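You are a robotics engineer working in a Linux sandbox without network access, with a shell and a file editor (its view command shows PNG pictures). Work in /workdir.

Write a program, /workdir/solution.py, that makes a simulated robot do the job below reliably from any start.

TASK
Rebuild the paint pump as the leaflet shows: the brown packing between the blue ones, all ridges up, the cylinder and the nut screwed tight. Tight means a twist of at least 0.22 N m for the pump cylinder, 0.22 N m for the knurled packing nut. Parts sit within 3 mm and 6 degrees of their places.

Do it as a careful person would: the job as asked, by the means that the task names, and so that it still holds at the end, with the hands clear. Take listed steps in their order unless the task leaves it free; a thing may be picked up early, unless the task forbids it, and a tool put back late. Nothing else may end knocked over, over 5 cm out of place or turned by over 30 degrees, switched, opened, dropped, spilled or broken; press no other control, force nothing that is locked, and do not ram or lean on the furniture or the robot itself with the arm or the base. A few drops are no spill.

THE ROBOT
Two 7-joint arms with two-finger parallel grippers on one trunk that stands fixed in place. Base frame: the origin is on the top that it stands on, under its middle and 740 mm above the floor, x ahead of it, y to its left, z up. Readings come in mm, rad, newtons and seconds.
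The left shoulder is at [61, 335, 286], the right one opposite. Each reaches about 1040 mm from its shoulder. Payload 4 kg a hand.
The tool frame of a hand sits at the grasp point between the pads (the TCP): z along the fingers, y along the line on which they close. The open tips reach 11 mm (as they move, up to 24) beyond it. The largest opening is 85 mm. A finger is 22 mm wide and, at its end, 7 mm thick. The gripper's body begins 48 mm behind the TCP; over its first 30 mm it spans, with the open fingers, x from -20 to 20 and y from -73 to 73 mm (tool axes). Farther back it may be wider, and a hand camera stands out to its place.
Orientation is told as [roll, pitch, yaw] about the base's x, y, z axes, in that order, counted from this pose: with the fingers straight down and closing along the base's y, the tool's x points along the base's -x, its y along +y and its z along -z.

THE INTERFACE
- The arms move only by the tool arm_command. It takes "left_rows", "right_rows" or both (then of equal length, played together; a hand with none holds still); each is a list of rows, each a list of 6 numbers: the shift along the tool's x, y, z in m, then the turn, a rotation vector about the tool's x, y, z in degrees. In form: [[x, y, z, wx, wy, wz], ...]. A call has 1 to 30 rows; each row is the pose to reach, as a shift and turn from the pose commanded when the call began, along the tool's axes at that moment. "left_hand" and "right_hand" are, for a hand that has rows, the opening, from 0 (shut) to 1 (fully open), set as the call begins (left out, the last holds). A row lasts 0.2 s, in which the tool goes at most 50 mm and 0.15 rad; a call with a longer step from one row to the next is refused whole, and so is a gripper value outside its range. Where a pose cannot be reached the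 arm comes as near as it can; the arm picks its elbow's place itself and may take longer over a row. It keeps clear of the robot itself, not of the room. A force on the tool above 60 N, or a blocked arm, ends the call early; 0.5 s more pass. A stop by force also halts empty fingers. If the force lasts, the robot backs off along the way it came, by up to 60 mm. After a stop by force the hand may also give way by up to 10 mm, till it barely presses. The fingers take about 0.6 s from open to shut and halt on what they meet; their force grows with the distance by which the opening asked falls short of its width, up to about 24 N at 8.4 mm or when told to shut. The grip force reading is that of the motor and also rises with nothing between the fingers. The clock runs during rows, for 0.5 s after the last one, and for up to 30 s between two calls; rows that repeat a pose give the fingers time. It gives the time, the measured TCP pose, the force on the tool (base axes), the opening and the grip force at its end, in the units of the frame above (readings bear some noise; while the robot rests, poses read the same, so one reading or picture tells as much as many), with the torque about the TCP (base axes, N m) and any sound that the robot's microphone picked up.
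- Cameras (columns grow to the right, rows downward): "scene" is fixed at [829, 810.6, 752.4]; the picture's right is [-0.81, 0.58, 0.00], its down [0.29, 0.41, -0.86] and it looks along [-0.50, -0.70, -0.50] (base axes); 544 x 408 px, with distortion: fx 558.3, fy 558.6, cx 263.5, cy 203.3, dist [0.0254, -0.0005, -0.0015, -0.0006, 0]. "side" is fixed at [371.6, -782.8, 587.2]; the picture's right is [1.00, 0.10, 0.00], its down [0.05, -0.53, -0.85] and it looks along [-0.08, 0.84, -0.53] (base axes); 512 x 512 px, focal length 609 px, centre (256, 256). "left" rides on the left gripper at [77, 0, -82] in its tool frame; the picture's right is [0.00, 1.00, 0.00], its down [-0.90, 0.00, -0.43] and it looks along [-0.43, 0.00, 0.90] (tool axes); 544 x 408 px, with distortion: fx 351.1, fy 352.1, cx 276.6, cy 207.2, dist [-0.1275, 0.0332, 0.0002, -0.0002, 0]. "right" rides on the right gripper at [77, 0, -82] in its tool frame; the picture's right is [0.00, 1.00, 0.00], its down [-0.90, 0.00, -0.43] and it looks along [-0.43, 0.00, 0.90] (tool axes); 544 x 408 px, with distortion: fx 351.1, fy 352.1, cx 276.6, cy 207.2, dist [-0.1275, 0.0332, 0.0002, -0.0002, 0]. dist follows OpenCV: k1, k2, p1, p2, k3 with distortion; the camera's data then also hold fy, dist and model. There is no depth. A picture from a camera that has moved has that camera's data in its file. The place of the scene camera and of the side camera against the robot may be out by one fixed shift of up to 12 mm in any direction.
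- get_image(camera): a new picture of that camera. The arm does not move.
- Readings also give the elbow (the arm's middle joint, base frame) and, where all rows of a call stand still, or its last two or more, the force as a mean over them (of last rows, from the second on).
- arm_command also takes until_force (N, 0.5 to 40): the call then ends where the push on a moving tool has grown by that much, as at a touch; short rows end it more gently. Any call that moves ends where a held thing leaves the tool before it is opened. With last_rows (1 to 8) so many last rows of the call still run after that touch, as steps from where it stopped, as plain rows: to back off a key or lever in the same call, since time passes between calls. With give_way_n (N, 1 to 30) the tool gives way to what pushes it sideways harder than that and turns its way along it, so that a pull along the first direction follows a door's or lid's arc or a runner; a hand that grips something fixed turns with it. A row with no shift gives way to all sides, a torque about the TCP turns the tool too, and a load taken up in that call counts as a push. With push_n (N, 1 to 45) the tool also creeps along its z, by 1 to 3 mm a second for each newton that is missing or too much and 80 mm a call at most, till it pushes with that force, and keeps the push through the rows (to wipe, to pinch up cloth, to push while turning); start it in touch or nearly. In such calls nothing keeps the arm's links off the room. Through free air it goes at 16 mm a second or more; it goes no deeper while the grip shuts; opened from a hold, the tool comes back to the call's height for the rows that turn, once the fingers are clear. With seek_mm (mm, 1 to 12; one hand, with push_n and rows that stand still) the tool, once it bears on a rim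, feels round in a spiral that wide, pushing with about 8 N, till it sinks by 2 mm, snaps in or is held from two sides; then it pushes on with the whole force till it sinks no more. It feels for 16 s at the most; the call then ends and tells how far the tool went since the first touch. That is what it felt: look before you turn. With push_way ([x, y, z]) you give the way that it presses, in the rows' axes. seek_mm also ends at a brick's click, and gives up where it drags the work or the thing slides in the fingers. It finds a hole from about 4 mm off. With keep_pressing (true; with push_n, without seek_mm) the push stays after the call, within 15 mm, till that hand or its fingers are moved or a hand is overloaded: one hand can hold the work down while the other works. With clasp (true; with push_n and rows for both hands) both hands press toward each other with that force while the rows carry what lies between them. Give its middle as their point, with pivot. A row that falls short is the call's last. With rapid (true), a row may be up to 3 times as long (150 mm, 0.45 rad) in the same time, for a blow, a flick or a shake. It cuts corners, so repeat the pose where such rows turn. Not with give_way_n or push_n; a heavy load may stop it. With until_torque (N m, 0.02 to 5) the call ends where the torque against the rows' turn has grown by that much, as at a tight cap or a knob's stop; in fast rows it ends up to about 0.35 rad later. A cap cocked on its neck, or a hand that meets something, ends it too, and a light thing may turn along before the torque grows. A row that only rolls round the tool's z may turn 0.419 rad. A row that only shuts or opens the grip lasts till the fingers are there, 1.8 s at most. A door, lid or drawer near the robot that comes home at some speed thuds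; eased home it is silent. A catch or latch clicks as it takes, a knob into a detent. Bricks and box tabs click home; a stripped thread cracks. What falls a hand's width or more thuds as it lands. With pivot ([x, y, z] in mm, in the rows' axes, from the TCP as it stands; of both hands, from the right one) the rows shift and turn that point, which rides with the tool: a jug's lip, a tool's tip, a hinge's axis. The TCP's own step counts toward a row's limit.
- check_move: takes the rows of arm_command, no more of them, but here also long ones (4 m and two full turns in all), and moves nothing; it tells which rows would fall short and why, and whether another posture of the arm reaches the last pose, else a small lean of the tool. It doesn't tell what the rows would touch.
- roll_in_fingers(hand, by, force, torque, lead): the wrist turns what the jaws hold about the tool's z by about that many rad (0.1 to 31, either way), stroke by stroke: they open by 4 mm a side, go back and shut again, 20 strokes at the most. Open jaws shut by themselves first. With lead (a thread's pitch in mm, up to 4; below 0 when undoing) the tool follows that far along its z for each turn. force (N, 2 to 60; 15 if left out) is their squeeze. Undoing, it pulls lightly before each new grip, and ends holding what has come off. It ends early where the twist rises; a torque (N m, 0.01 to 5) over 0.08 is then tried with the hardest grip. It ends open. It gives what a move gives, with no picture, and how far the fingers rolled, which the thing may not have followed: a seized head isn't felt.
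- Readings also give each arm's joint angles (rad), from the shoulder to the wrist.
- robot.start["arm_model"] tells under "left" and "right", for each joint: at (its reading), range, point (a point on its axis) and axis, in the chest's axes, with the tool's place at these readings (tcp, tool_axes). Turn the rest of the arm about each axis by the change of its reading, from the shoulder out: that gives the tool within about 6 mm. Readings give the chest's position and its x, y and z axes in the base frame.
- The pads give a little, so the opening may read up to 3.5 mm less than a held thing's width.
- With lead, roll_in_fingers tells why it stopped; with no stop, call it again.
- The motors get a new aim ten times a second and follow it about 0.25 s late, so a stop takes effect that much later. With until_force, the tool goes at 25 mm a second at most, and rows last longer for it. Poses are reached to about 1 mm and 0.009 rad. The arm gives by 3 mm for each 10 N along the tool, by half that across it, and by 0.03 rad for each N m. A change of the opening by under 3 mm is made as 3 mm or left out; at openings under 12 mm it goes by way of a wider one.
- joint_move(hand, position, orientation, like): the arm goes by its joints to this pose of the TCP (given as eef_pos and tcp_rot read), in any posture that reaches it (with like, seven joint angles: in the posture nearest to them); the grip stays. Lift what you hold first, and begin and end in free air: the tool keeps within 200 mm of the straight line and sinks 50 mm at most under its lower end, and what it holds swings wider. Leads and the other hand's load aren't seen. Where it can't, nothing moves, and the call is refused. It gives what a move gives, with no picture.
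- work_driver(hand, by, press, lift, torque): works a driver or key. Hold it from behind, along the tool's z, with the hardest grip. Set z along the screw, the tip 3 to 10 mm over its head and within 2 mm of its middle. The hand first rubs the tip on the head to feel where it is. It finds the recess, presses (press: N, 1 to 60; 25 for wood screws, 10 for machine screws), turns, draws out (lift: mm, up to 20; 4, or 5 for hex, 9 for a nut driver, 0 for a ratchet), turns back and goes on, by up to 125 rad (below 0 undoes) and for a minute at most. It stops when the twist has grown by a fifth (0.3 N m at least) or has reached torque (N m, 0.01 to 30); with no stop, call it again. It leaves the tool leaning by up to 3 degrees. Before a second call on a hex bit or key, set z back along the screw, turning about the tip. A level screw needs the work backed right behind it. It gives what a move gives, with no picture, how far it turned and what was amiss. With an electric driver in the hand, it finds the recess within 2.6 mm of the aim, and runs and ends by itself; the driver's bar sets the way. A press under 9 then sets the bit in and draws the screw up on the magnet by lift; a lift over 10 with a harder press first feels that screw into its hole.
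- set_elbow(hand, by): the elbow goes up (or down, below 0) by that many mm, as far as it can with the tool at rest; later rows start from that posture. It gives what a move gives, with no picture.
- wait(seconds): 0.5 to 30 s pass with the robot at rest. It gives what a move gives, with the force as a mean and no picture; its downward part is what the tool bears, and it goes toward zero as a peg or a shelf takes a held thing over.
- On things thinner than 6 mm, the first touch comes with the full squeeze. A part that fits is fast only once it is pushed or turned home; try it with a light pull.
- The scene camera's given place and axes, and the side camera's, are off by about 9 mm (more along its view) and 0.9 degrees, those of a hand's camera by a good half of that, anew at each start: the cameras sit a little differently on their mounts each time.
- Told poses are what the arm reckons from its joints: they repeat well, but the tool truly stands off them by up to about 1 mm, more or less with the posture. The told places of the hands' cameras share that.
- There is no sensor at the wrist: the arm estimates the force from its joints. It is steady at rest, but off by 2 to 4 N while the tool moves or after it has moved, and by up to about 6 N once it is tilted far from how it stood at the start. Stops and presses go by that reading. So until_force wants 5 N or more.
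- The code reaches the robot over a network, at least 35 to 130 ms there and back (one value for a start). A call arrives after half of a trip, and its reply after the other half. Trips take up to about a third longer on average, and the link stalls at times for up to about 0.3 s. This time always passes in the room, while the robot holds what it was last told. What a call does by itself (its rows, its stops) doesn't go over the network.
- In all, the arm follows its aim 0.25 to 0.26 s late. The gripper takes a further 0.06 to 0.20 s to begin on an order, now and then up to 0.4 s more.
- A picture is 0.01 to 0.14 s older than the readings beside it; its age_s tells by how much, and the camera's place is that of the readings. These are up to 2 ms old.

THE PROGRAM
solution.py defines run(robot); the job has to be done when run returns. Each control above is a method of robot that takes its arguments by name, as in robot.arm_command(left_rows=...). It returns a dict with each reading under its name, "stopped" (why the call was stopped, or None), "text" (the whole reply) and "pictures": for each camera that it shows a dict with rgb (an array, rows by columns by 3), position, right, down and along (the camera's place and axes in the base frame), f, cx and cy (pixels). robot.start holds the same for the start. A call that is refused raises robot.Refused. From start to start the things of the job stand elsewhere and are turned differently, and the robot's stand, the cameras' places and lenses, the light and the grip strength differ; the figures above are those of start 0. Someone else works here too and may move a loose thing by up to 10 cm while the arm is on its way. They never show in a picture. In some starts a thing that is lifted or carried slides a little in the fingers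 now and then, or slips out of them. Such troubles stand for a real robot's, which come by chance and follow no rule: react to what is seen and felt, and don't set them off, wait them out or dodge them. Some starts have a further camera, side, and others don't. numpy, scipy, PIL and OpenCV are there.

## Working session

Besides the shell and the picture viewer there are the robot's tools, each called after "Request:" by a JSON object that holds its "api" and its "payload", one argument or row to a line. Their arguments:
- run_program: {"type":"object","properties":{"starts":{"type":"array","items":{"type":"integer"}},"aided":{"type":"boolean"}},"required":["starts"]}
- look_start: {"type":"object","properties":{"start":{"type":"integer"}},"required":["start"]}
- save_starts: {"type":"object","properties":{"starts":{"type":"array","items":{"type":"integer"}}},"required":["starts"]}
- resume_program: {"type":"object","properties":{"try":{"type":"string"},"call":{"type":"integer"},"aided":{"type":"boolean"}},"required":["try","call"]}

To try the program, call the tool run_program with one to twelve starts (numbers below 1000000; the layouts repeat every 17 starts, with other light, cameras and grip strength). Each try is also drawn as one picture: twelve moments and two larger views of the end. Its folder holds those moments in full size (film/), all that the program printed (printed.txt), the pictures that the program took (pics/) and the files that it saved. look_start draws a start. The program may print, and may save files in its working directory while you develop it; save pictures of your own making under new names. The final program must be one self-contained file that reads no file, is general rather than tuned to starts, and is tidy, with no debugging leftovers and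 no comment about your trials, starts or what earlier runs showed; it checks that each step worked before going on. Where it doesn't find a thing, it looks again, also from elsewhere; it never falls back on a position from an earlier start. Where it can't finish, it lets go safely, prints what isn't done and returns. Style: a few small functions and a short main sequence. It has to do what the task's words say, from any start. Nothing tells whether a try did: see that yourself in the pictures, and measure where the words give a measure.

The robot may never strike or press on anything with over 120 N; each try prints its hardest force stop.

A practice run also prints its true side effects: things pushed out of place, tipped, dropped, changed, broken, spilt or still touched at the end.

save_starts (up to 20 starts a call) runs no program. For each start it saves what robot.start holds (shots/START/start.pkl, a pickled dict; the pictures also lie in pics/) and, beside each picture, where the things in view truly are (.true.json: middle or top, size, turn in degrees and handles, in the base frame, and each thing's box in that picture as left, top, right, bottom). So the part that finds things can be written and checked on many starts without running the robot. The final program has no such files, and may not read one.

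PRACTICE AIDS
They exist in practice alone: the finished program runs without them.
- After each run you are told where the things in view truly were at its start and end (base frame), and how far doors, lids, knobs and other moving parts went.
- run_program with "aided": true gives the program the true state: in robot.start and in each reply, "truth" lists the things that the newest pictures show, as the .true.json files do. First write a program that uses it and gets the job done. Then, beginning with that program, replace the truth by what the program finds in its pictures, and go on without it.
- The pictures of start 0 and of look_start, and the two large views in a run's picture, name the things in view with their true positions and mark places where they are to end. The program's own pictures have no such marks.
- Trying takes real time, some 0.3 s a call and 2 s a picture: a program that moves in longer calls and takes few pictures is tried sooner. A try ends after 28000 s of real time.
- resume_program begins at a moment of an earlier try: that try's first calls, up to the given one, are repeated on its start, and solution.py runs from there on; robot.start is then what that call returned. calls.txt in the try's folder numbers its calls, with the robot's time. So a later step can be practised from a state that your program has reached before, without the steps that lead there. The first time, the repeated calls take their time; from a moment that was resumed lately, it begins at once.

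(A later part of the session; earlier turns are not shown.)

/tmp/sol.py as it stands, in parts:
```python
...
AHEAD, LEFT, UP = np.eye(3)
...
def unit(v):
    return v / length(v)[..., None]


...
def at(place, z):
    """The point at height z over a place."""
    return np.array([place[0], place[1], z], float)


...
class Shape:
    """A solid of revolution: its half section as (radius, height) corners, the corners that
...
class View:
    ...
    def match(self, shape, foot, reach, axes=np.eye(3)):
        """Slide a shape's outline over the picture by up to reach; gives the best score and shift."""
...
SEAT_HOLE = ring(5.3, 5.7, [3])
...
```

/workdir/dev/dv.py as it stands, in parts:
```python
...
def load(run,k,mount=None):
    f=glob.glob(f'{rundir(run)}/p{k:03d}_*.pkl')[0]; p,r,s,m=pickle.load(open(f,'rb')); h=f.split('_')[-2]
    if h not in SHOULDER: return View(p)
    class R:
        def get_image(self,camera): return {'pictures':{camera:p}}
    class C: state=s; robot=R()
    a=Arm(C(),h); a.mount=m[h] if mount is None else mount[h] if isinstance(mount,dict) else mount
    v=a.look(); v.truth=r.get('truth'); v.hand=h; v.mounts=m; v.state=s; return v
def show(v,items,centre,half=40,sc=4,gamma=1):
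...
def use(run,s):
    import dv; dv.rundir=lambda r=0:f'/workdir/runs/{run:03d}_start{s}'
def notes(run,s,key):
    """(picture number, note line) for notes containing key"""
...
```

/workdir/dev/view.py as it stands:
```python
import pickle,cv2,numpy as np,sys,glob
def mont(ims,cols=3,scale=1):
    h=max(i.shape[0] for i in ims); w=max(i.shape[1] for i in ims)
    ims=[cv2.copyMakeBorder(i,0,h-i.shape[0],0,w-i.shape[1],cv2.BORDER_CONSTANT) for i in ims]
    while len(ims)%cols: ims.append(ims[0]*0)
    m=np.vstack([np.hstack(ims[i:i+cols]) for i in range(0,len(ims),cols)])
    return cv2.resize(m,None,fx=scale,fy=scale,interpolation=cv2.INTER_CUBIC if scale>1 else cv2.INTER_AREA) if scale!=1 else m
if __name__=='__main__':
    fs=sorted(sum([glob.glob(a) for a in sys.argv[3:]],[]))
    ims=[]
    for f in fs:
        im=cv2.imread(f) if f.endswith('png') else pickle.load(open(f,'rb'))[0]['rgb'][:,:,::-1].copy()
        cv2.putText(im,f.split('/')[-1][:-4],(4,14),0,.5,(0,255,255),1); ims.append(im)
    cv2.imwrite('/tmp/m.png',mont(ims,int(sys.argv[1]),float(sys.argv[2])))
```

```bash
cd /workdir && python3 dev/story.py 31 9 "ball guide" seal cylinder rod green blue brown brass nut | grep -v REFUSED | sed 's/np.float64//g' | grep -v "wide.* \[\] 0\|spot\|inhand" | cut -c1-130 | head -90; echo; python3 dev/story.py 31 14 | grep -v REFUSED | sed 's/np.float64//g' | grep  "fit\|DROP\|close\|wide\|ends\|found" | cut -c1-130
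```

```text
   fit ball guide after call 1827 | 
     lowered 43.8
   inspect [ 0.16 -0.01 -0. ] 0.81 0.96 | p493 [293, -314, 56]t0
   fit black seal after call 1846 | 
     lowered 38.9
   inspect [ 0.15 0.27 -0. ] 0.93 0.66 | p498 [294, -314, 40]t0
   fit pump cylinder after call 1865 | 
   DROP [ 345. -240. 143.] 8 | 
1876  9576 6053.0 arm_c l [332.1, -261.2, 235.2] [-0.0, 0.13, 1.97] w 47.2 0.1 F [-0.1, -3.1, -2.1] heard: thud
   close [ 332. -261. 52.] 0.0 3 [ 339.1 -246.22 51.86] 0.0 0.8 0.8 | p503 [339, -247, 52]t0
   found [ 339.1 -246.22 52. ] [-0. -0. 1.] | 
     lowered 48.6
   inspect [0.82 0.4 0. ] 0.68 0.99 | p508 [293, -315, 100]t0
1931  9987 6280.2 roll_ l [293.6, -314.5, 132.0] [0.0, 0.0, 2.32] w 58.3 0.1 F [-0.8, -3.1, -1.7] fingers rolled: 0.017 strokes: 2
   inspect [0.22 0.19 0. ] 0.73 1.0 | p509 [293, -315, 94]t0
   fit piston rod after call 1935 | 
     lowered 72.3
   inspect [-0.04 0.09 0. ] 0.47 0.01 | p514 [294, -315, 133]t0
   fit green gland after call 1957 | 
   DROP [ 388. -424. 206.] 3 | 
1968 10133 6365.2 arm_c r [382.9, -416.9, 227.1] [-0.0, -0.0, 2.28] w 35.2 0.1 F [0.3, -0.9, 4.2] heard: thud
   close [ 383. -417. 2.] 0.0 3 [ 386.72 -425.37 3.23] 0.0 0.93 0.93 | p519 [387, -426, 3]t0
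   ends [-0.21, -0.07, -0.04] 0.52272487 [28, 29, 24] | 
   found [ 386.72 -425.37 2. ] [ 0. -0. 1.] | 
     lowered 152.7
   inspect [-0.86 -0.9 0. ] 0.73 0.28 | p524 [294, -314, 127]t0
   fit lower blue packing after call 1997 | 
   DROP [ 333. -325. 239.] 10 | 
2009 10265 6439.3 arm_c r [300.1, -317.0, 259.8] [0.09, 0.11, -2.2] w 32.9 0.0 F [0.7, -0.7, 1.1] heard: thud, thud
   inspect [ 0.33 1.82 -0. ] 0.8 0.0 | p527 [411, -147, 2]t180 [392, -560, 21]t0
   inspect [-0.87 0.66 -0. ] 0.75 0.0 | p528 [411, -147, 2]t180 [392, -560, 21]t0
   inspect [0.6 3.99 0. ] 0.4 0.0 | p529 [411, -147, 2]t180 [392, -560, 21]t0
   close [ 300. -317. 2.] 0.0 0 [ 300.1 -317. 1.8] 0.0 0 0.0 | p530 [411, -147, 2]t180 [392, -560, 21]t0
   wide [ 400. -144. 10.] [([411.0, -147.0, 3.0], (0.89))] 7 | p539 [411, -147, 2]t180 [392, -560, 21]t0
   close [ 411. -147. 3.] 0.89 3 [ 411.09 -147.33 2.59] 0.0 0.94 0.94 | p542 [411, -147, 2]t180 [392, -560, 21]t0
   ends [-0.18, -0.15, -0.14] -0.3890652 [31, 22, 22] | 
   found [ 411.09 -147.33 1.8 ] [ 0. 0. -1.] | 
   close [144. 109. 0.] 0.0 3 [155.82 98.39 2.97] 0.0 1.0 1.0 | p547 [156, 98, 2]t0 [392, -560, 21]t0
   ends [-0.35, -0.39, -0.49] 0.5294842 [27, 23, 21] | 
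   found [155.82 98.39 1.8 ] [0. 0. 1.] | 
     lowered 152.8
   inspect [0.22 1.61 0. ] 0.74 0.43 | p552 [294, -315, 132]t0 [392, -560, 21]t0
   fit brown packing after call 2111 | 
   DROP [ 370. -524. 157.] 4 | 
2122 10772 6755.2 arm_c r [365.1, -513.1, 178.4] [-0.06, 0.03, -2.86] w 33.1 0.0 F [-1.5, -1.3, 1.8] heard: thud
   close [ 365. -513. 2.] 0.0 3 [ 368.08 -523.59 11.83] 0.0 0.82 0.82 | p557 [368, -524, 11]t0
   ends [0.3, 0.29, 0.33] 0.41646895 [33, 21, 20] | 
   found [ 368.08 -523.59 10.8 ] [0. 0. 1.] | 
   close [ 368. -523. 11.] 0.75 3 [ 368.08 -523.6 11.44] 0.0 0.83 0.68 | p562 [368, -524, 11]t0
   ends [0.24, 0.32, 0.32] 0.37971961 [23, 23, 32] | 
   found [ 368.08 -523.6 10.8 ] [0. 0. 1.] | 
     lowered 153.2
   inspect [-2.52 -1. 0. ] 0.52 0.63 | p567 [294, -315, 136]t0
   fit upper blue packing after call 2166 | 
   DROP [ 391. -492. 160.] 3 | 
2177 10936 6854.7 arm_c r [387.2, -484.8, 181.3] [-0.0, 0.0, 2.79] w 30.8 0.1 F [0.1, -1.6, 3.2] heard: thud
   close [ 387. -485. 2.] 0.0 3 [ 396.8 -512.38 7.6 ] 0.2 0.76 0.76 | p572 [294, -315, 132]t0 [397, -512, 8]t154
   ends [-2.13, -1.05, -1.0] 0.057469834 [21, 31, 40] | 
   found [ 396.8 -512.38 4.51] [0.13 0.15 0.98] | 
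   close [ 372. -392. 2.] 0.0 3 [ 376.13 -390.41 2.9 ] 0.0 0.99 0.99 | p577 [294, -315, 132]t0 [376, -390, 2]t180
   ends [-0.39, -0.58, -0.35] -0.4899724 [29, 31, 22] | 
   found [ 376.13 -390.41 1.8 ] [-0. 0. -1.] | 
   close [ 353. -183. 0.] 0.0 3 [ 365.32 -189.45 2.76] 0.0 0.96 0.96 | p582 [294, -315, 132]t0 [365, -189, 2]t0
   ends [-0.3, -0.17, -0.17] 0.54247916 [26, 24, 20] | 
   found [ 365.32 -189.45 1.8 ] [-0. 0. 1.] | 
     lowered 166.1
   inspect [-0.22 0.25 0. ] 0.59 0.78 | p587 [294, -315, 132]t0 [294, -315, 141]t0
   fit brass gland after call 2253 | 
   DROP [ 395. -409. 205.] 7 | 
2264 11236 7031.2 arm_c r [378.7, -394.0, 226.5] [-0.01, 0.0, 3.05] w 31.6 0.0 F [-0.3, -0.7, 2.2] heard: thud
   close [ 379. -394. 4.] 0.0 3 [ 375.5 -413.8 3.8] 0.0 0.96 0.96 | p592 [375, -414, 4]t0
   ends [-1.34, -0.08, -1.16] 0.012398785 [32, 26, 28] | 
   found [ 375.5 -413.8 3.5] [0. 0. 1.] | 
     lowered 152.7
   inspect [-0.12 0.38 0. ] 0.68 0.81 | p597 [294, -315, 146]t0
   fit packing nut after call 2294 | 
2305 11366 7108.2 arm_c r [451.5, -428.7, 150.9] [0.0, -0.0, -2.88] w 0.0 20.6 F [-0.1, -1.1, 3.1] stopped in row 4 (right hand): 
   close [ 452. -429. 13.] 0.0 3 [ 438.36 -477.33 13.03] 3.14 0.75 0.75 | p602 [438, -478, 13]t180
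   found [ 438.36 -477.33 13. ] [ 0. 0. -1.] | 
   close [ 441. -402. 4.] 0.0 3 [ 443.51 -449.39 12.61] 3.14 0.73 0.73 | p607 [444, -449, 13]t180
   found [ 443.51 -449.39 13. ] [ 0. 0. -1.] | 
   close [ 435. -402. 4.] 0.0 3 [ 418.28 -444.12 13.06] 3.14 0.74 0.74 | p612 [418, -444, 13]t180
   found [ 418.28 -444.12 13. ] [ 0. 0. -1.] | 
   close [ 396. -410. 3.] 0.0 3 [ 376.3 -368.77 11.77] 3.14 0.73 0.73 | p617 [377, -369, 13]t180
   found [ 376.3 -368.77 13. ] [-0. -0. -1.] | 
   close [ 402. -417. 3.] 0.0 3 [ 381.03 -383.45 15.96] 3.14 0.58 0.58 | p622 [379, -383, 13]t180
   wide [ 409. -428. 10.] [([379.0, -382.0, 11.0], (0.69))] 13 | p625 [379, -383, 13]t180
   close [ 379. -382. 11.] 0.69 3 [ 381.03 -383.45 15.96] 3.14 0.58 0.58 | p628 [379, -383, 13]t180
   found [ 381.03 -383.45 13. ] [ 0. -0. -1.] | 
   close [ 422. -367. 3.] 0.0 3 [ 419.7 -327.13 12.93] 3.14 0.71 0.71 | p633 [420, -327, 13]t180

   fit valve seat after call 31 | 
   fit valve ball after call 54 | 
   fit ball guide after call 71 | 
   fit black seal after call 90 | 
   fit pump cylinder after call 112 | 
   fit piston rod after call 160 | 
   DROP [ 154. -116. 204.] 7 | 
   close [148. -94. 61.] 0.0 3 [ 154.42 -116.03 61.5 ] 0.0 0.68 0.68 | p42 [155, -116, 61]t0
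   found [ 154.42 -116.03 61. ] [-0. -0. 1.] | 
   fit green gland after call 199 | 
   DROP [213. 228. 172.] 1 | 
   close [211. 225. 2.] 0.0 3 [212.78 228.15 12.02] 0.0 0.79 0.79 | p52 [213, 229, 12]t0
   ends [0.25, 0.24, 0.25] 0.7496861 [24, 24, 24] | 
   found [212.78 228.15 11. ] [-0. 0. 1.] | 
   fit lower blue packing after call 241 | 
   DROP [125. 64. 227.] 7 | 
   close [119. 45. 2.] 0.0 2 [105.97 64.59 14.72] 1.58 0.23 0.23 | p64 [-2, 155, 2]t180 [202, 195, 21]t0
   wide [119. 45. 10.] [([-0.0, 155.0, 6.0], (0.47))] 2 | p67 [-2, 155, 2]t180 [202, 195, 21]t0
   close [ -0. 155. 6.] 0.47 3 [ -1.57 154.81 3.97] 0.0 1.0 1.0 | p70 [-2, 155, 2]t180 [202, 195, 21]t0
   ends [-0.52, -0.47, -0.34] -0.63709956 [32, 24, 23] | 
   found [ -1.57 154.81 1.8 ] [ 0. -0. -1.] | 
   close [259. 16. 1.] 0.0 3 [285.38 14.62 3.04] 0.0 0.98 0.98 | p75 [285, 15, 2]t0 [202, 195, 21]t0
   ends [-0.52, -0.42, -0.33] 0.55147666 [26, 33, 30] | 
   found [285.38 14.62 1.8 ] [-0. 0. 1.] | 
   fit brown packing after call 333 | 
   fit upper blue packing after call 352 | 
   DROP [181. 160. 160.] 4 | 
   close [176. 150. 2.] 0.0 3 [179.27 158.96 11.95] 0.0 0.96 0.96 | p90 [114, 30, 132]t0 [179, 159, 11]t0
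   ends [0.13, -0.02, -0.71] 0.6221215 [25, 22, 23] | 
   found [179.27 158.96 10.8 ] [0. 0. 1.] | 
   fit brass gland after call 393 | 
   fit packing nut after call 412 | 
   DROP [ 59. 88. 205.] 11 | 
   close [81. 64. 13.] 0.0 0 [81.2 64.1 13. ] 0.0 0 0.0 | p105 [-74, 139, 13]t0
   wide [81. 64. 10.] [([-69.0, 134.0, 13.0], (0.41))] 1 | p108 [-74, 139, 13]t0
   close [-69. 134. 13.] 0.41 3 [-74.4 139.63 13.46] 0.0 0.91 0.91 | p111 [-74, 139, 13]t0
   found [-74.4 139.63 13. ] [ 0. -0. 1.] | 
```

```bash
cd /workdir && grep -n "spot green" -A4 runs/031_start3/log.txt | grep -v "picture\|REFUSED" | sed 's/ q \[[^]]*\]//' | cut -c1-230 | sed -n 9,30p; grep -n "spot brass" -A4 runs/031_start3/log.txt | grep -v "picture\|REFUSED" | sed 's/ q \[[^]]*\]//' | cut -c1-230 | sed -n 9,28p; python3 dev/story.py 31 9 "valve ball" | grep -v REFUSED | sed 's/np.float64//g' | cut -c1-130 | head -12
```

```text
638:   # spot green gland [ 340.7  -395.01    4.  ] [-1.  -0.2  0. ] 0.86 0.63
639- 519  2504 1478.0 arm_c r [347.9, -394.9, 52.7] [0.0, -0.7, 3.14] w 40.8 0.2 F [-0.4, 1.2, -1.1]
641:   # spot green gland [ 339.34 -395.25    4.  ] [-1.4 -0.2  0. ] 0.85 0.4
642- 521  2509 1480.0 arm_c r [347.7, -395.1, 33.0] [0.0, -0.7, 3.14] w 40.8 0.0 F [-0.6, 1.5, 0.4] stopped in row 7 (right hand): the force on the tool changed by as much as was asked; the commanded pose now lies on the row's lin
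643- 522  2514 1481.3 arm_c r [347.8, -395.3, 33.3] [0.0, -0.7, 3.14] w 36.8 0.3 F [-0.7, 1.2, 1.2]
644- 523  2516 1483.1 arm_c r [403.0, -394.6, 98.4] [0.0, -0.7, 3.14] w 36.8 0.1 F [0.0, 1.8, -1.3]
645- 524  2518 1485.0 arm_c r [402.8, -394.6, 98.2] [0.0, -0.7, 3.14] w 85.2 0.0 F [0.1, 1.9, -1.3]
--
660:   # spot green gland [ 341.86 -393.75    4.  ] [0.2 1.1 0. ] 0.84 0.59
661- 536  2559 1516.6 arm_c r [339.9, -401.0, 52.4] [0.0, -0.7, 1.31] w 40.0 0.1 F [-1.2, -2.0, 1.0]
663:   # spot green gland [ 342.2  -392.68    4.  ] [0.3 1.1 0. ] 0.79 0.46
664- 538  2563 1518.7 arm_c r [340.6, -400.4, 32.1] [0.0, -0.7, 1.31] w 40.0 0.1 F [-1.6, -2.7, 3.6] stopped in row 7 (right hand): the force on the tool changed by as much as was asked; the commanded pose now lies on the row's li
665- 539  2565 1520.5 arm_c r [340.6, -400.4, 32.1] [0.0, -0.7, 1.31] w 0.0 27.2 F [-2.2, -2.5, 1.3]
666- 540  2567 1522.0 arm_c r [340.6, -400.4, 32.1] [0.0, -0.7, 1.31] w 36.8 0.1 F [-2.1, -2.5, 1.3]
667- 541  2569 1523.8 arm_c r [326.2, -453.7, 97.2] [0.0, -0.7, 1.31] w 36.8 0.1 F [-1.7, 0.3, -0.6]
--
692:   # spot green gland [ 341.52 -394.68    4.  ] [0.1 0.3 0. ] 0.85 0.61
693- 562  2651 1579.2 arm_c r [349.1, -394.6, 52.1] [0.0, -0.7, 3.14] w 40.4 0.1 F [0.8, 1.0, -1.4]
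695:   # spot green gland [ 340.73 -395.28    4.  ] [-0.8 -0.6  0. ] 0.86 0.38
696- 564  2657 1581.3 arm_c r [349.0, -395.6, 32.8] [0.0, -0.7, 3.14] w 40.8 0.1 F [-0.2, 1.2, 1.3] stopped in row 7 (right hand): the force on the tool changed by as much as was asked; the commanded pose now lies on the row's lin
697- 565  2662 1582.6 arm_c r [349.0, -395.7, 33.2] [0.0, -0.7, 3.14] w 36.8 0.7 F [-1.3, 1.0, 1.5]
698- 566  2665 1584.4 arm_c r [403.7, -395.4, 98.3] [0.0, -0.7, 3.14] w 36.8 0.2 F [-1.2, 0.5, -1.8]
1048:   # spot brass gland [ 434.82 -483.62    5.73] [ 0.9  0.3 -0. ] 0.91 0.93
1049- 857  3848 2381.1 arm_c r [435.5, -482.3, 52.6] [0.0, -0.0, -2.38] w 40.4 0.1 F [0.5, 1.3, 0.7]
1051:   # spot brass gland [ 434.87 -483.42    5.73] [ 0.1  0.2 -0. ] 0.89 0.98
1052- 859  3852 2383.2 arm_c r [435.1, -482.5, 30.9] [0.0, -0.0, -2.38] w 40.8 0.0 F [-0.7, 0.4, 2.8] stopped in row 7 (right hand): the force on the tool changed by as much as was asked; the commanded pose now lies on the row's l
1053- 860  3853 2384.5 arm_c r [435.2, -482.4, 31.3] [0.0, -0.0, -2.38] w 36.8 0.3 F [-0.3, 0.7, 2.3]
1054- 861  3856 2386.3 arm_c r [436.0, -482.3, 116.4] [0.0, -0.0, -2.38] w 36.8 0.1 F [-0.8, 0.6, -1.4]
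1055- 862  3857 2388.2 arm_c r [436.0, -482.3, 116.1] [0.0, -0.0, -2.38] w 85.2 0.0 F [-0.7, 0.5, -1.3]
--
1100:   # spot brass gland [ 435.29 -482.11    3.04] [0.1 0.7 0. ] 0.87 0.92
1101- 900  3991 2483.7 arm_c r [438.2, -481.5, 54.5] [-0.0, 0.25, -2.9] w 40.4 0.1 F [-1.6, 0.5, -0.2]
1103:   # spot brass gland [ 434.82 -482.27    3.04] [-0.5 -0.2  0. ] 0.85 0.9
1104- 902  3994 2485.8 arm_c r [437.8, -481.8, 33.0] [0.0, 0.25, -2.9] w 40.4 0.0 F [-1.4, 1.1, 1.7] stopped in row 7 (right hand): the force on the tool changed by as much as was asked; the commanded pose now lies on the row's li
1105- 903  3995 2486.9 arm_c r [438.0, -482.1, 33.4] [0.0, 0.25, -2.9] w 36.4 0.4 F [-0.6, -0.5, 0.1]
1106- 904  3997 2488.7 arm_c r [417.8, -486.1, 115.0] [0.0, 0.25, -2.9] w 36.4 0.1 F [-0.6, 0.2, -2.0]
1107- 905  3999 2490.6 arm_c r [417.8, -486.1, 114.8] [0.0, 0.25, -2.9] w 85.2 0.1 F [-0.6, 0.2, -1.9]
--
1225:   # spot brass gland [ 435.29 -482.91    3.07] [ 0.  -0.2  0. ] 0.9 0.93
1226-1008  4375 2773.8 arm_c r [435.8, -482.6, 52.3] [-0.0, 0.0, -2.6] w 40.8 0.1 F [-0.6, 1.0, -0.1]
1228:   # spot brass gland [ 434.36 -483.77    3.07] [-0.9 -0.9  0. ] 0.8 0.98
1229-1010  4379 2775.9 arm_c r [436.1, -484.1, 31.4] [0.01, 0.0, -2.59] w 40.8 0.1 F [-0.8, 1.4, 0.6] stopped in row 7 (right hand): the force on the tool changed by as much as was asked; the commanded pose now lies on the row's l
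   fit valve ball after call 48 | 
   spot [ 140.45 -147.8 18. ] [-1. 0.8 -0. ] 0.6 0.96 | p19 [141, -148, 26]t0
   spot [ 140.46 -147.98 18. ] [ 0. -0.2 -0. ] 0.7 0.94 | p20 [141, -148, 26]t0
   DROP [ 262. -288. 111.] 11 | 
59   167  117.9 arm_c l [288.2, -308.7, 139.4] [0.0, 0.01, 2.88] w 19.6 0.1 F [0.6, 0.3, -0.1] heard: thud
60   169  119.3 arm_c l [288.2, -308.8, 139.7] [0.0, 0.01, 2.88] w 25.6 0.0 F [0.5, 0.0, 0.1] heard: thud
   inspect [ 1.1 -0.61 0. ] 0.62 0.91 | p21 [-1213, 451, -732]t78
   inspect [ 0.5 -3.48 -0. ] 0.48 0.91 | p22 [-1213, 451, -732]t78
   inspect [-2.37 -3.83 0. ] 0.42 0.86 | p23 [-1213, 451, -732]t78
   close [ 288. -309. 8.] 0.0 2 [ 292.21 -312.72 27.16] 0.0 0.51 0.51 | p25 [-1213, 451, -732]t78
   wide [ 288. -309. 10.] [([291.0, -316.0, 41.0], (0.64))] 15 | p28 [-1213, 451, -732]t78
   close [ 304. -390. 8.] 0.49 3 [ 292.21 -312.72 27.16] 0.0 0.51 0.51 | p31 [-1213, 451, -732]t78
```

```bash
cd /workdir && awk '/# found packing nut/{c++} c==1' runs/031_start9/log.txt | grep -v "picture" | sed 's/ q \[[^]]*\]//; s/np.float64//g' | cut -c1-170 | head -32; python3 dev/story.py 31 3 "ball guide" "valve ball" seal cylinder rod | grep -v REFUSED | sed 's/np.float64//g' | grep  "fit\|DROP\|close\|wide\|ends\|found" | cut -c1-130 | head -30
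```

```text
   # found packing nut [ 438.36 -477.33   13.  ] [ 0.  0. -1.]
2315 11409 7135.5 arm_c r [452.1, -445.9, 99.0] [0.0, -0.15, 1.57] w 63.1 0.1 F [-0.2, 2.8, 2.6]
2316 11414 7139.3 joint r [557.9, -387.7, 183.0] [-0.24, 0.2, 1.24] w 63.1 0.0 F [-0.4, 0.8, 1.6]
2317 11417 7141.6 joint r [438.5, -390.7, 105.9] [-0.0, 1.05, 1.57] w 63.1 0.0 F [0.4, -0.7, 2.2]
   # spot packing nut [ 438.37 -477.17   26.  ] [ 0.   0.2 -0. ] 0.77 0.52
2319 11420 7143.1 arm_c r [438.3, -464.5, 63.1] [-0.0, 1.05, 1.57] w 63.1 0.1 F [2.8, -2.2, 3.5]
   # spot packing nut [ 437.81 -477.32   26.  ] [-0.6 -0.1 -0. ] 0.8 0.6
2321 11424 7145.6 arm_c r [437.9, -464.6, 24.1] [-0.0, 1.05, 1.57] w 63.1 0.2 F [1.7, -2.9, 4.2]
2322 11427 7147.3 arm_c r [437.9, -464.5, 24.1] [-0.0, 1.05, 1.57] w 49.6 25.9 F [1.4, -2.8, 4.5]
2323 11432 7149.2 arm_c r [437.6, -464.1, 63.6] [-0.0, 1.05, 1.57] w 49.6 25.4 F [0.8, -1.8, -0.4]
2324 11436 7150.6 arm_c r [437.6, -390.7, 105.7] [-0.0, 1.05, 1.57] w 49.6 25.8 F [1.7, -1.8, 2.6]
     REFUSED joint_move it found no way there; nothing moved {'position': [420.16, -324.47, 131.71], 'like': [1.0, 0.7, 0.47, 2.08, 0.7, 0.87, 0.66], 'orientation': [0.0,
2325 11454 7158.4 joint r [394.5, -230.3, 163.7] [0.32, -0.09, -2.21] w 49.6 25.9 F [1.9, -1.2, -1.0]
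2326 11459 7161.1 joint r [420.4, -324.7, 131.5] [0.0, -0.87, -1.31] w 49.6 25.6 F [1.4, -0.8, 1.7]
2327 11468 7165.3 arm_c r [436.8, -387.6, 76.8] [0.0, -0.87, -1.31] w 49.6 26.0 F [2.3, -0.2, 2.2]
2328 11473 7168.0 arm_c r [437.6, -387.9, 37.6] [0.0, -0.87, -1.31] w 49.6 26.2 F [1.2, -0.6, 1.7]
2329 11474 7169.4 arm_c r [437.5, -387.9, 37.6] [0.0, -0.87, -1.31] w 59.2 0.0 F [2.0, -2.2, 3.8]
2330 11476 7171.1 arm_c r [420.1, -324.4, 92.3] [0.0, -0.87, -1.31] w 59.2 0.0 F [0.7, -4.0, 3.2]
2331 11478 7172.6 arm_c r [420.2, -324.5, 92.2] [0.0, -0.87, -1.31] w 85.2 0.1 F [0.8, -4.1, 3.1]
2332 11483 7176.3 joint r [437.0, -399.9, 119.0] [0.02, -0.19, -2.54] w 85.2 0.2 F [-1.8, 0.4, 2.6]
2333 11484 7177.3 joint r [456.7, -394.1, 95.2] [-0.0, -0.15, -2.62] w 85.2 0.1 F [-1.3, 0.2, 2.2]
2335 11489 7180.5 joint r [456.2, -410.8, 95.7] [-0.0, -0.15, 2.62] w 85.2 0.1 F [-0.9, 1.4, 2.0]
2337 11493 7183.7 joint r [441.3, -419.0, 95.6] [-0.0, -0.15, 1.57] w 85.2 0.1 F [-1.3, 1.4, 0.3]
   # close packing nut [ 441. -402.    4.] 0.0 3 [ 443.51 -449.39   12.61] 3.14 0.73 0.73
   fit valve ball after call 138 | 
   fit ball guide after call 155 | 
   fit black seal after call 179 | 
   fit pump cylinder after call 200 | 
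   DROP [ 310. -272. 133.] 0 | 
   close [ 309. -272. 52.] 0.0 3 [ 292.54 -310.09 64.02] 0.0 0.43 0.43 | p65 [372, -195, 22]t94
   wide [ 309. -272. 10.] [([373.0, -195.0, 22.0], (0.46))] 4 | p68 [372, -195, 22]t94
   close [ 373. -195. 22.] 0.46 3 [ 371.67 -195.08 21.5 ] 1.63 0.49 0.49 | p71 [372, -195, 22]t94
   close [ 295. -310. 85.] 0.41 3 [ 371.67 -195.08 21.5 ] 1.63 0.49 0.49 | p74 [372, -195, 22]t94
   wide [ 509. -272. 10.] [] 0 | p77 [372, -195, 22]t94
   wide [409. -99. 10.] [] 0 | p80 [372, -195, 22]t94
   found [ 371.67 -195.08 22.45] [ 0.39 0.92 -0.06] | 
   close [ 288. -153. -3.] 0.0 3 [ 285.19 -156.12 21.37] 1.64 0.5 0.5 | p85 [285, -156, 21]t94
   wide [ 325. -190. 10.] [([285.0, -156.0, 21.0], (0.5))] 3 | p88 [285, -156, 21]t94
   close [ 326. -307. 54.] 0.4 3 [ 285.19 -156.12 21.37] 1.64 0.5 0.5 | p91 [285, -156, 21]t94
   wide [ 525. -190. 10.] [] 0 | p93 [285, -156, 21]t94
   wide [425. -17. 10.] [] 0 | p95 [285, -156, 21]t94
   found [ 285.19 -156.12 22.17] [-0.7 0.71 -0.06] | 
   close [234. -64. 52.] 0.0 3 [234.2 -63.47 52.25] 0.0 0.85 0.85 | p100 [234, -63, 52]t0
   found [234.2 -63.47 52. ] [0. 0. 1.] | 
   fit piston rod after call 374 | 
   DROP [ 233. -176. 177.] 0 | 
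   close [ 232. -178. 61.] 0.0 3 [ 208.61 -167.21 10.77] 1.6 0.36 0.36 | p111 [335, -156, 9]t92
   wide [ 232. -178. 10.] [([324.0, -271.0, 17.0], (0.47))] 9 | p114 [335, -156, 9]t92
   close [ 324. -271. 17.] 0.47 3 [ 324.88 -272.13 8.84] 1.64 0.47 0.47 | p117 [335, -156, 9]t92
   close [ 336. -155. 6.] 0.47 3 [ 336.6 -156.07 7.06] 1.63 0.58 0.58 | p120 [335, -156, 9]t92
   found [ 336.6 -156.07 10.25] [ 0.99 0.15 -0.06] | 
   close [ 307. -152. -4.] 0.0 3 [ 306.81 -147.31 7.11] 1.59 0.53 0.53 | p125 [303, -151, 8]t92
   wide [ 248. -136. 10.] [([304.0, -150.0, 10.0], (0.57))] 11 | p128 [303, -151, 8]t92
   close [ 322. -276. 12.] 0.47 3 [ 306.81 -147.31 7.11] 1.59 0.53 0.53 | p131 [303, -151, 8]t92
```

```bash
cd /workdir && cat > /tmp/g.py <<'E'
import sys; sys.path.insert(0,'/workdir/dev')
from dv import *
ims=[]
EMPTY=Shape([(6.25,0),(13.87,0),(13.87,.5),(6.25,.5)],[3])
def pump(run,s,v):
    return pickle.load(open(sorted(glob.glob(f'/workdir/runs/{run:03d}_start{s}/cell_00*'))[0],'rb'))['arms'][v.hand][1]
def row(run,s,n,tag):
    use(run,s); v=load(run,n); foot=at(pump(run,s,v),38)
    print(run,s,n,tag,'ang %.0f'%np.degrees(np.arccos(unit(v.eye-foot)[2])),'seat %.2f %.2f'%(v.match(SEAT_HOLE,foot,1)[0],v.match(SEAT_HOLE,foot,0)[0]),'empty %.2f %.2f'%(v.match(EMPTY,foot,1)[0],v.match(EMPTY,foot,0)[0]))
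    ims.append(show(v,[],foot+5*UP,half=40,sc=2))
for run,s,n in ((31,0,18),(31,0,19),(31,3,47),(31,3,8),(31,0,8),(31,14,8)): row(run,s,n,'EMPTY')
for run,ss in ((28,(1,2,3,4,7,10,11,13)),(29,(6,8,14,15,16,19,20,28)),(31,(9,14))):
    for s in ss:
        row(run,s,notes(run,s,'inspect valve seat')[-1][0],'seat')
cv2.imwrite('/tmp/g.png',np.vstack([np.hstack(ims[i:i+6]) for i in range(0,len(ims),6)]))
E
python3 /tmp/g.py
```

```text
31 0 18 EMPTY ang 25 seat 0.55 0.22 empty 0.91 0.91
31 0 19 EMPTY ang 25 seat 0.65 0.48 empty 0.93 0.93
31 3 47 EMPTY ang 13 seat 0.93 0.63 empty 0.95 0.93
31 3 8 EMPTY ang 33 seat 0.36 0.31 empty 0.83 0.67
31 0 8 EMPTY ang 27 seat 0.37 0.27 empty 0.89 0.77
31 14 8 EMPTY ang 34 seat 0.30 0.23 empty 0.93 0.59
28 1 18 seat ang 25 seat 0.78 0.78 empty 0.57 0.35
28 2 20 seat ang 24 seat 0.80 0.72 empty 0.53 0.36
28 3 19 seat ang 13 seat 0.80 0.74 empty 0.91 0.64
28 4 19 seat ang 10 seat 0.82 0.81 empty 0.93 0.78
28 7 19 seat ang 12 seat 0.84 0.61 empty 0.66 0.29
28 10 20 seat ang 25 seat 0.84 0.84 empty 0.52 0.29
28 11 40 seat ang 14 seat 0.80 0.78 empty 0.94 0.69
28 13 19 seat ang 25 seat 0.83 0.78 empty 0.59 0.37
29 6 18 seat ang 26 seat 0.84 0.66 empty 0.65 0.41
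29 8 20 seat ang 24 seat 0.87 0.87 empty 0.61 0.34
29 14 18 seat ang 24 seat 0.87 0.87 empty 0.67 0.43
29 15 20 seat ang 24 seat 0.88 0.88 empty 0.66 0.35
29 16 20 seat ang 24 seat 0.86 0.74 empty 0.60 0.35
29 19 20 seat ang 24 seat 0.81 0.81 empty 0.52 0.28
29 20 19 seat ang 13 seat 0.77 0.63 empty 0.92 0.62
29 28 19 seat ang 2 seat 0.81 0.57 empty 0.89 0.64
31 9 18 seat ang 14 seat 0.78 0.76 empty 0.90 0.59
31 14 18 seat ang 24 seat 0.88 0.77 empty 0.65 0.47
```

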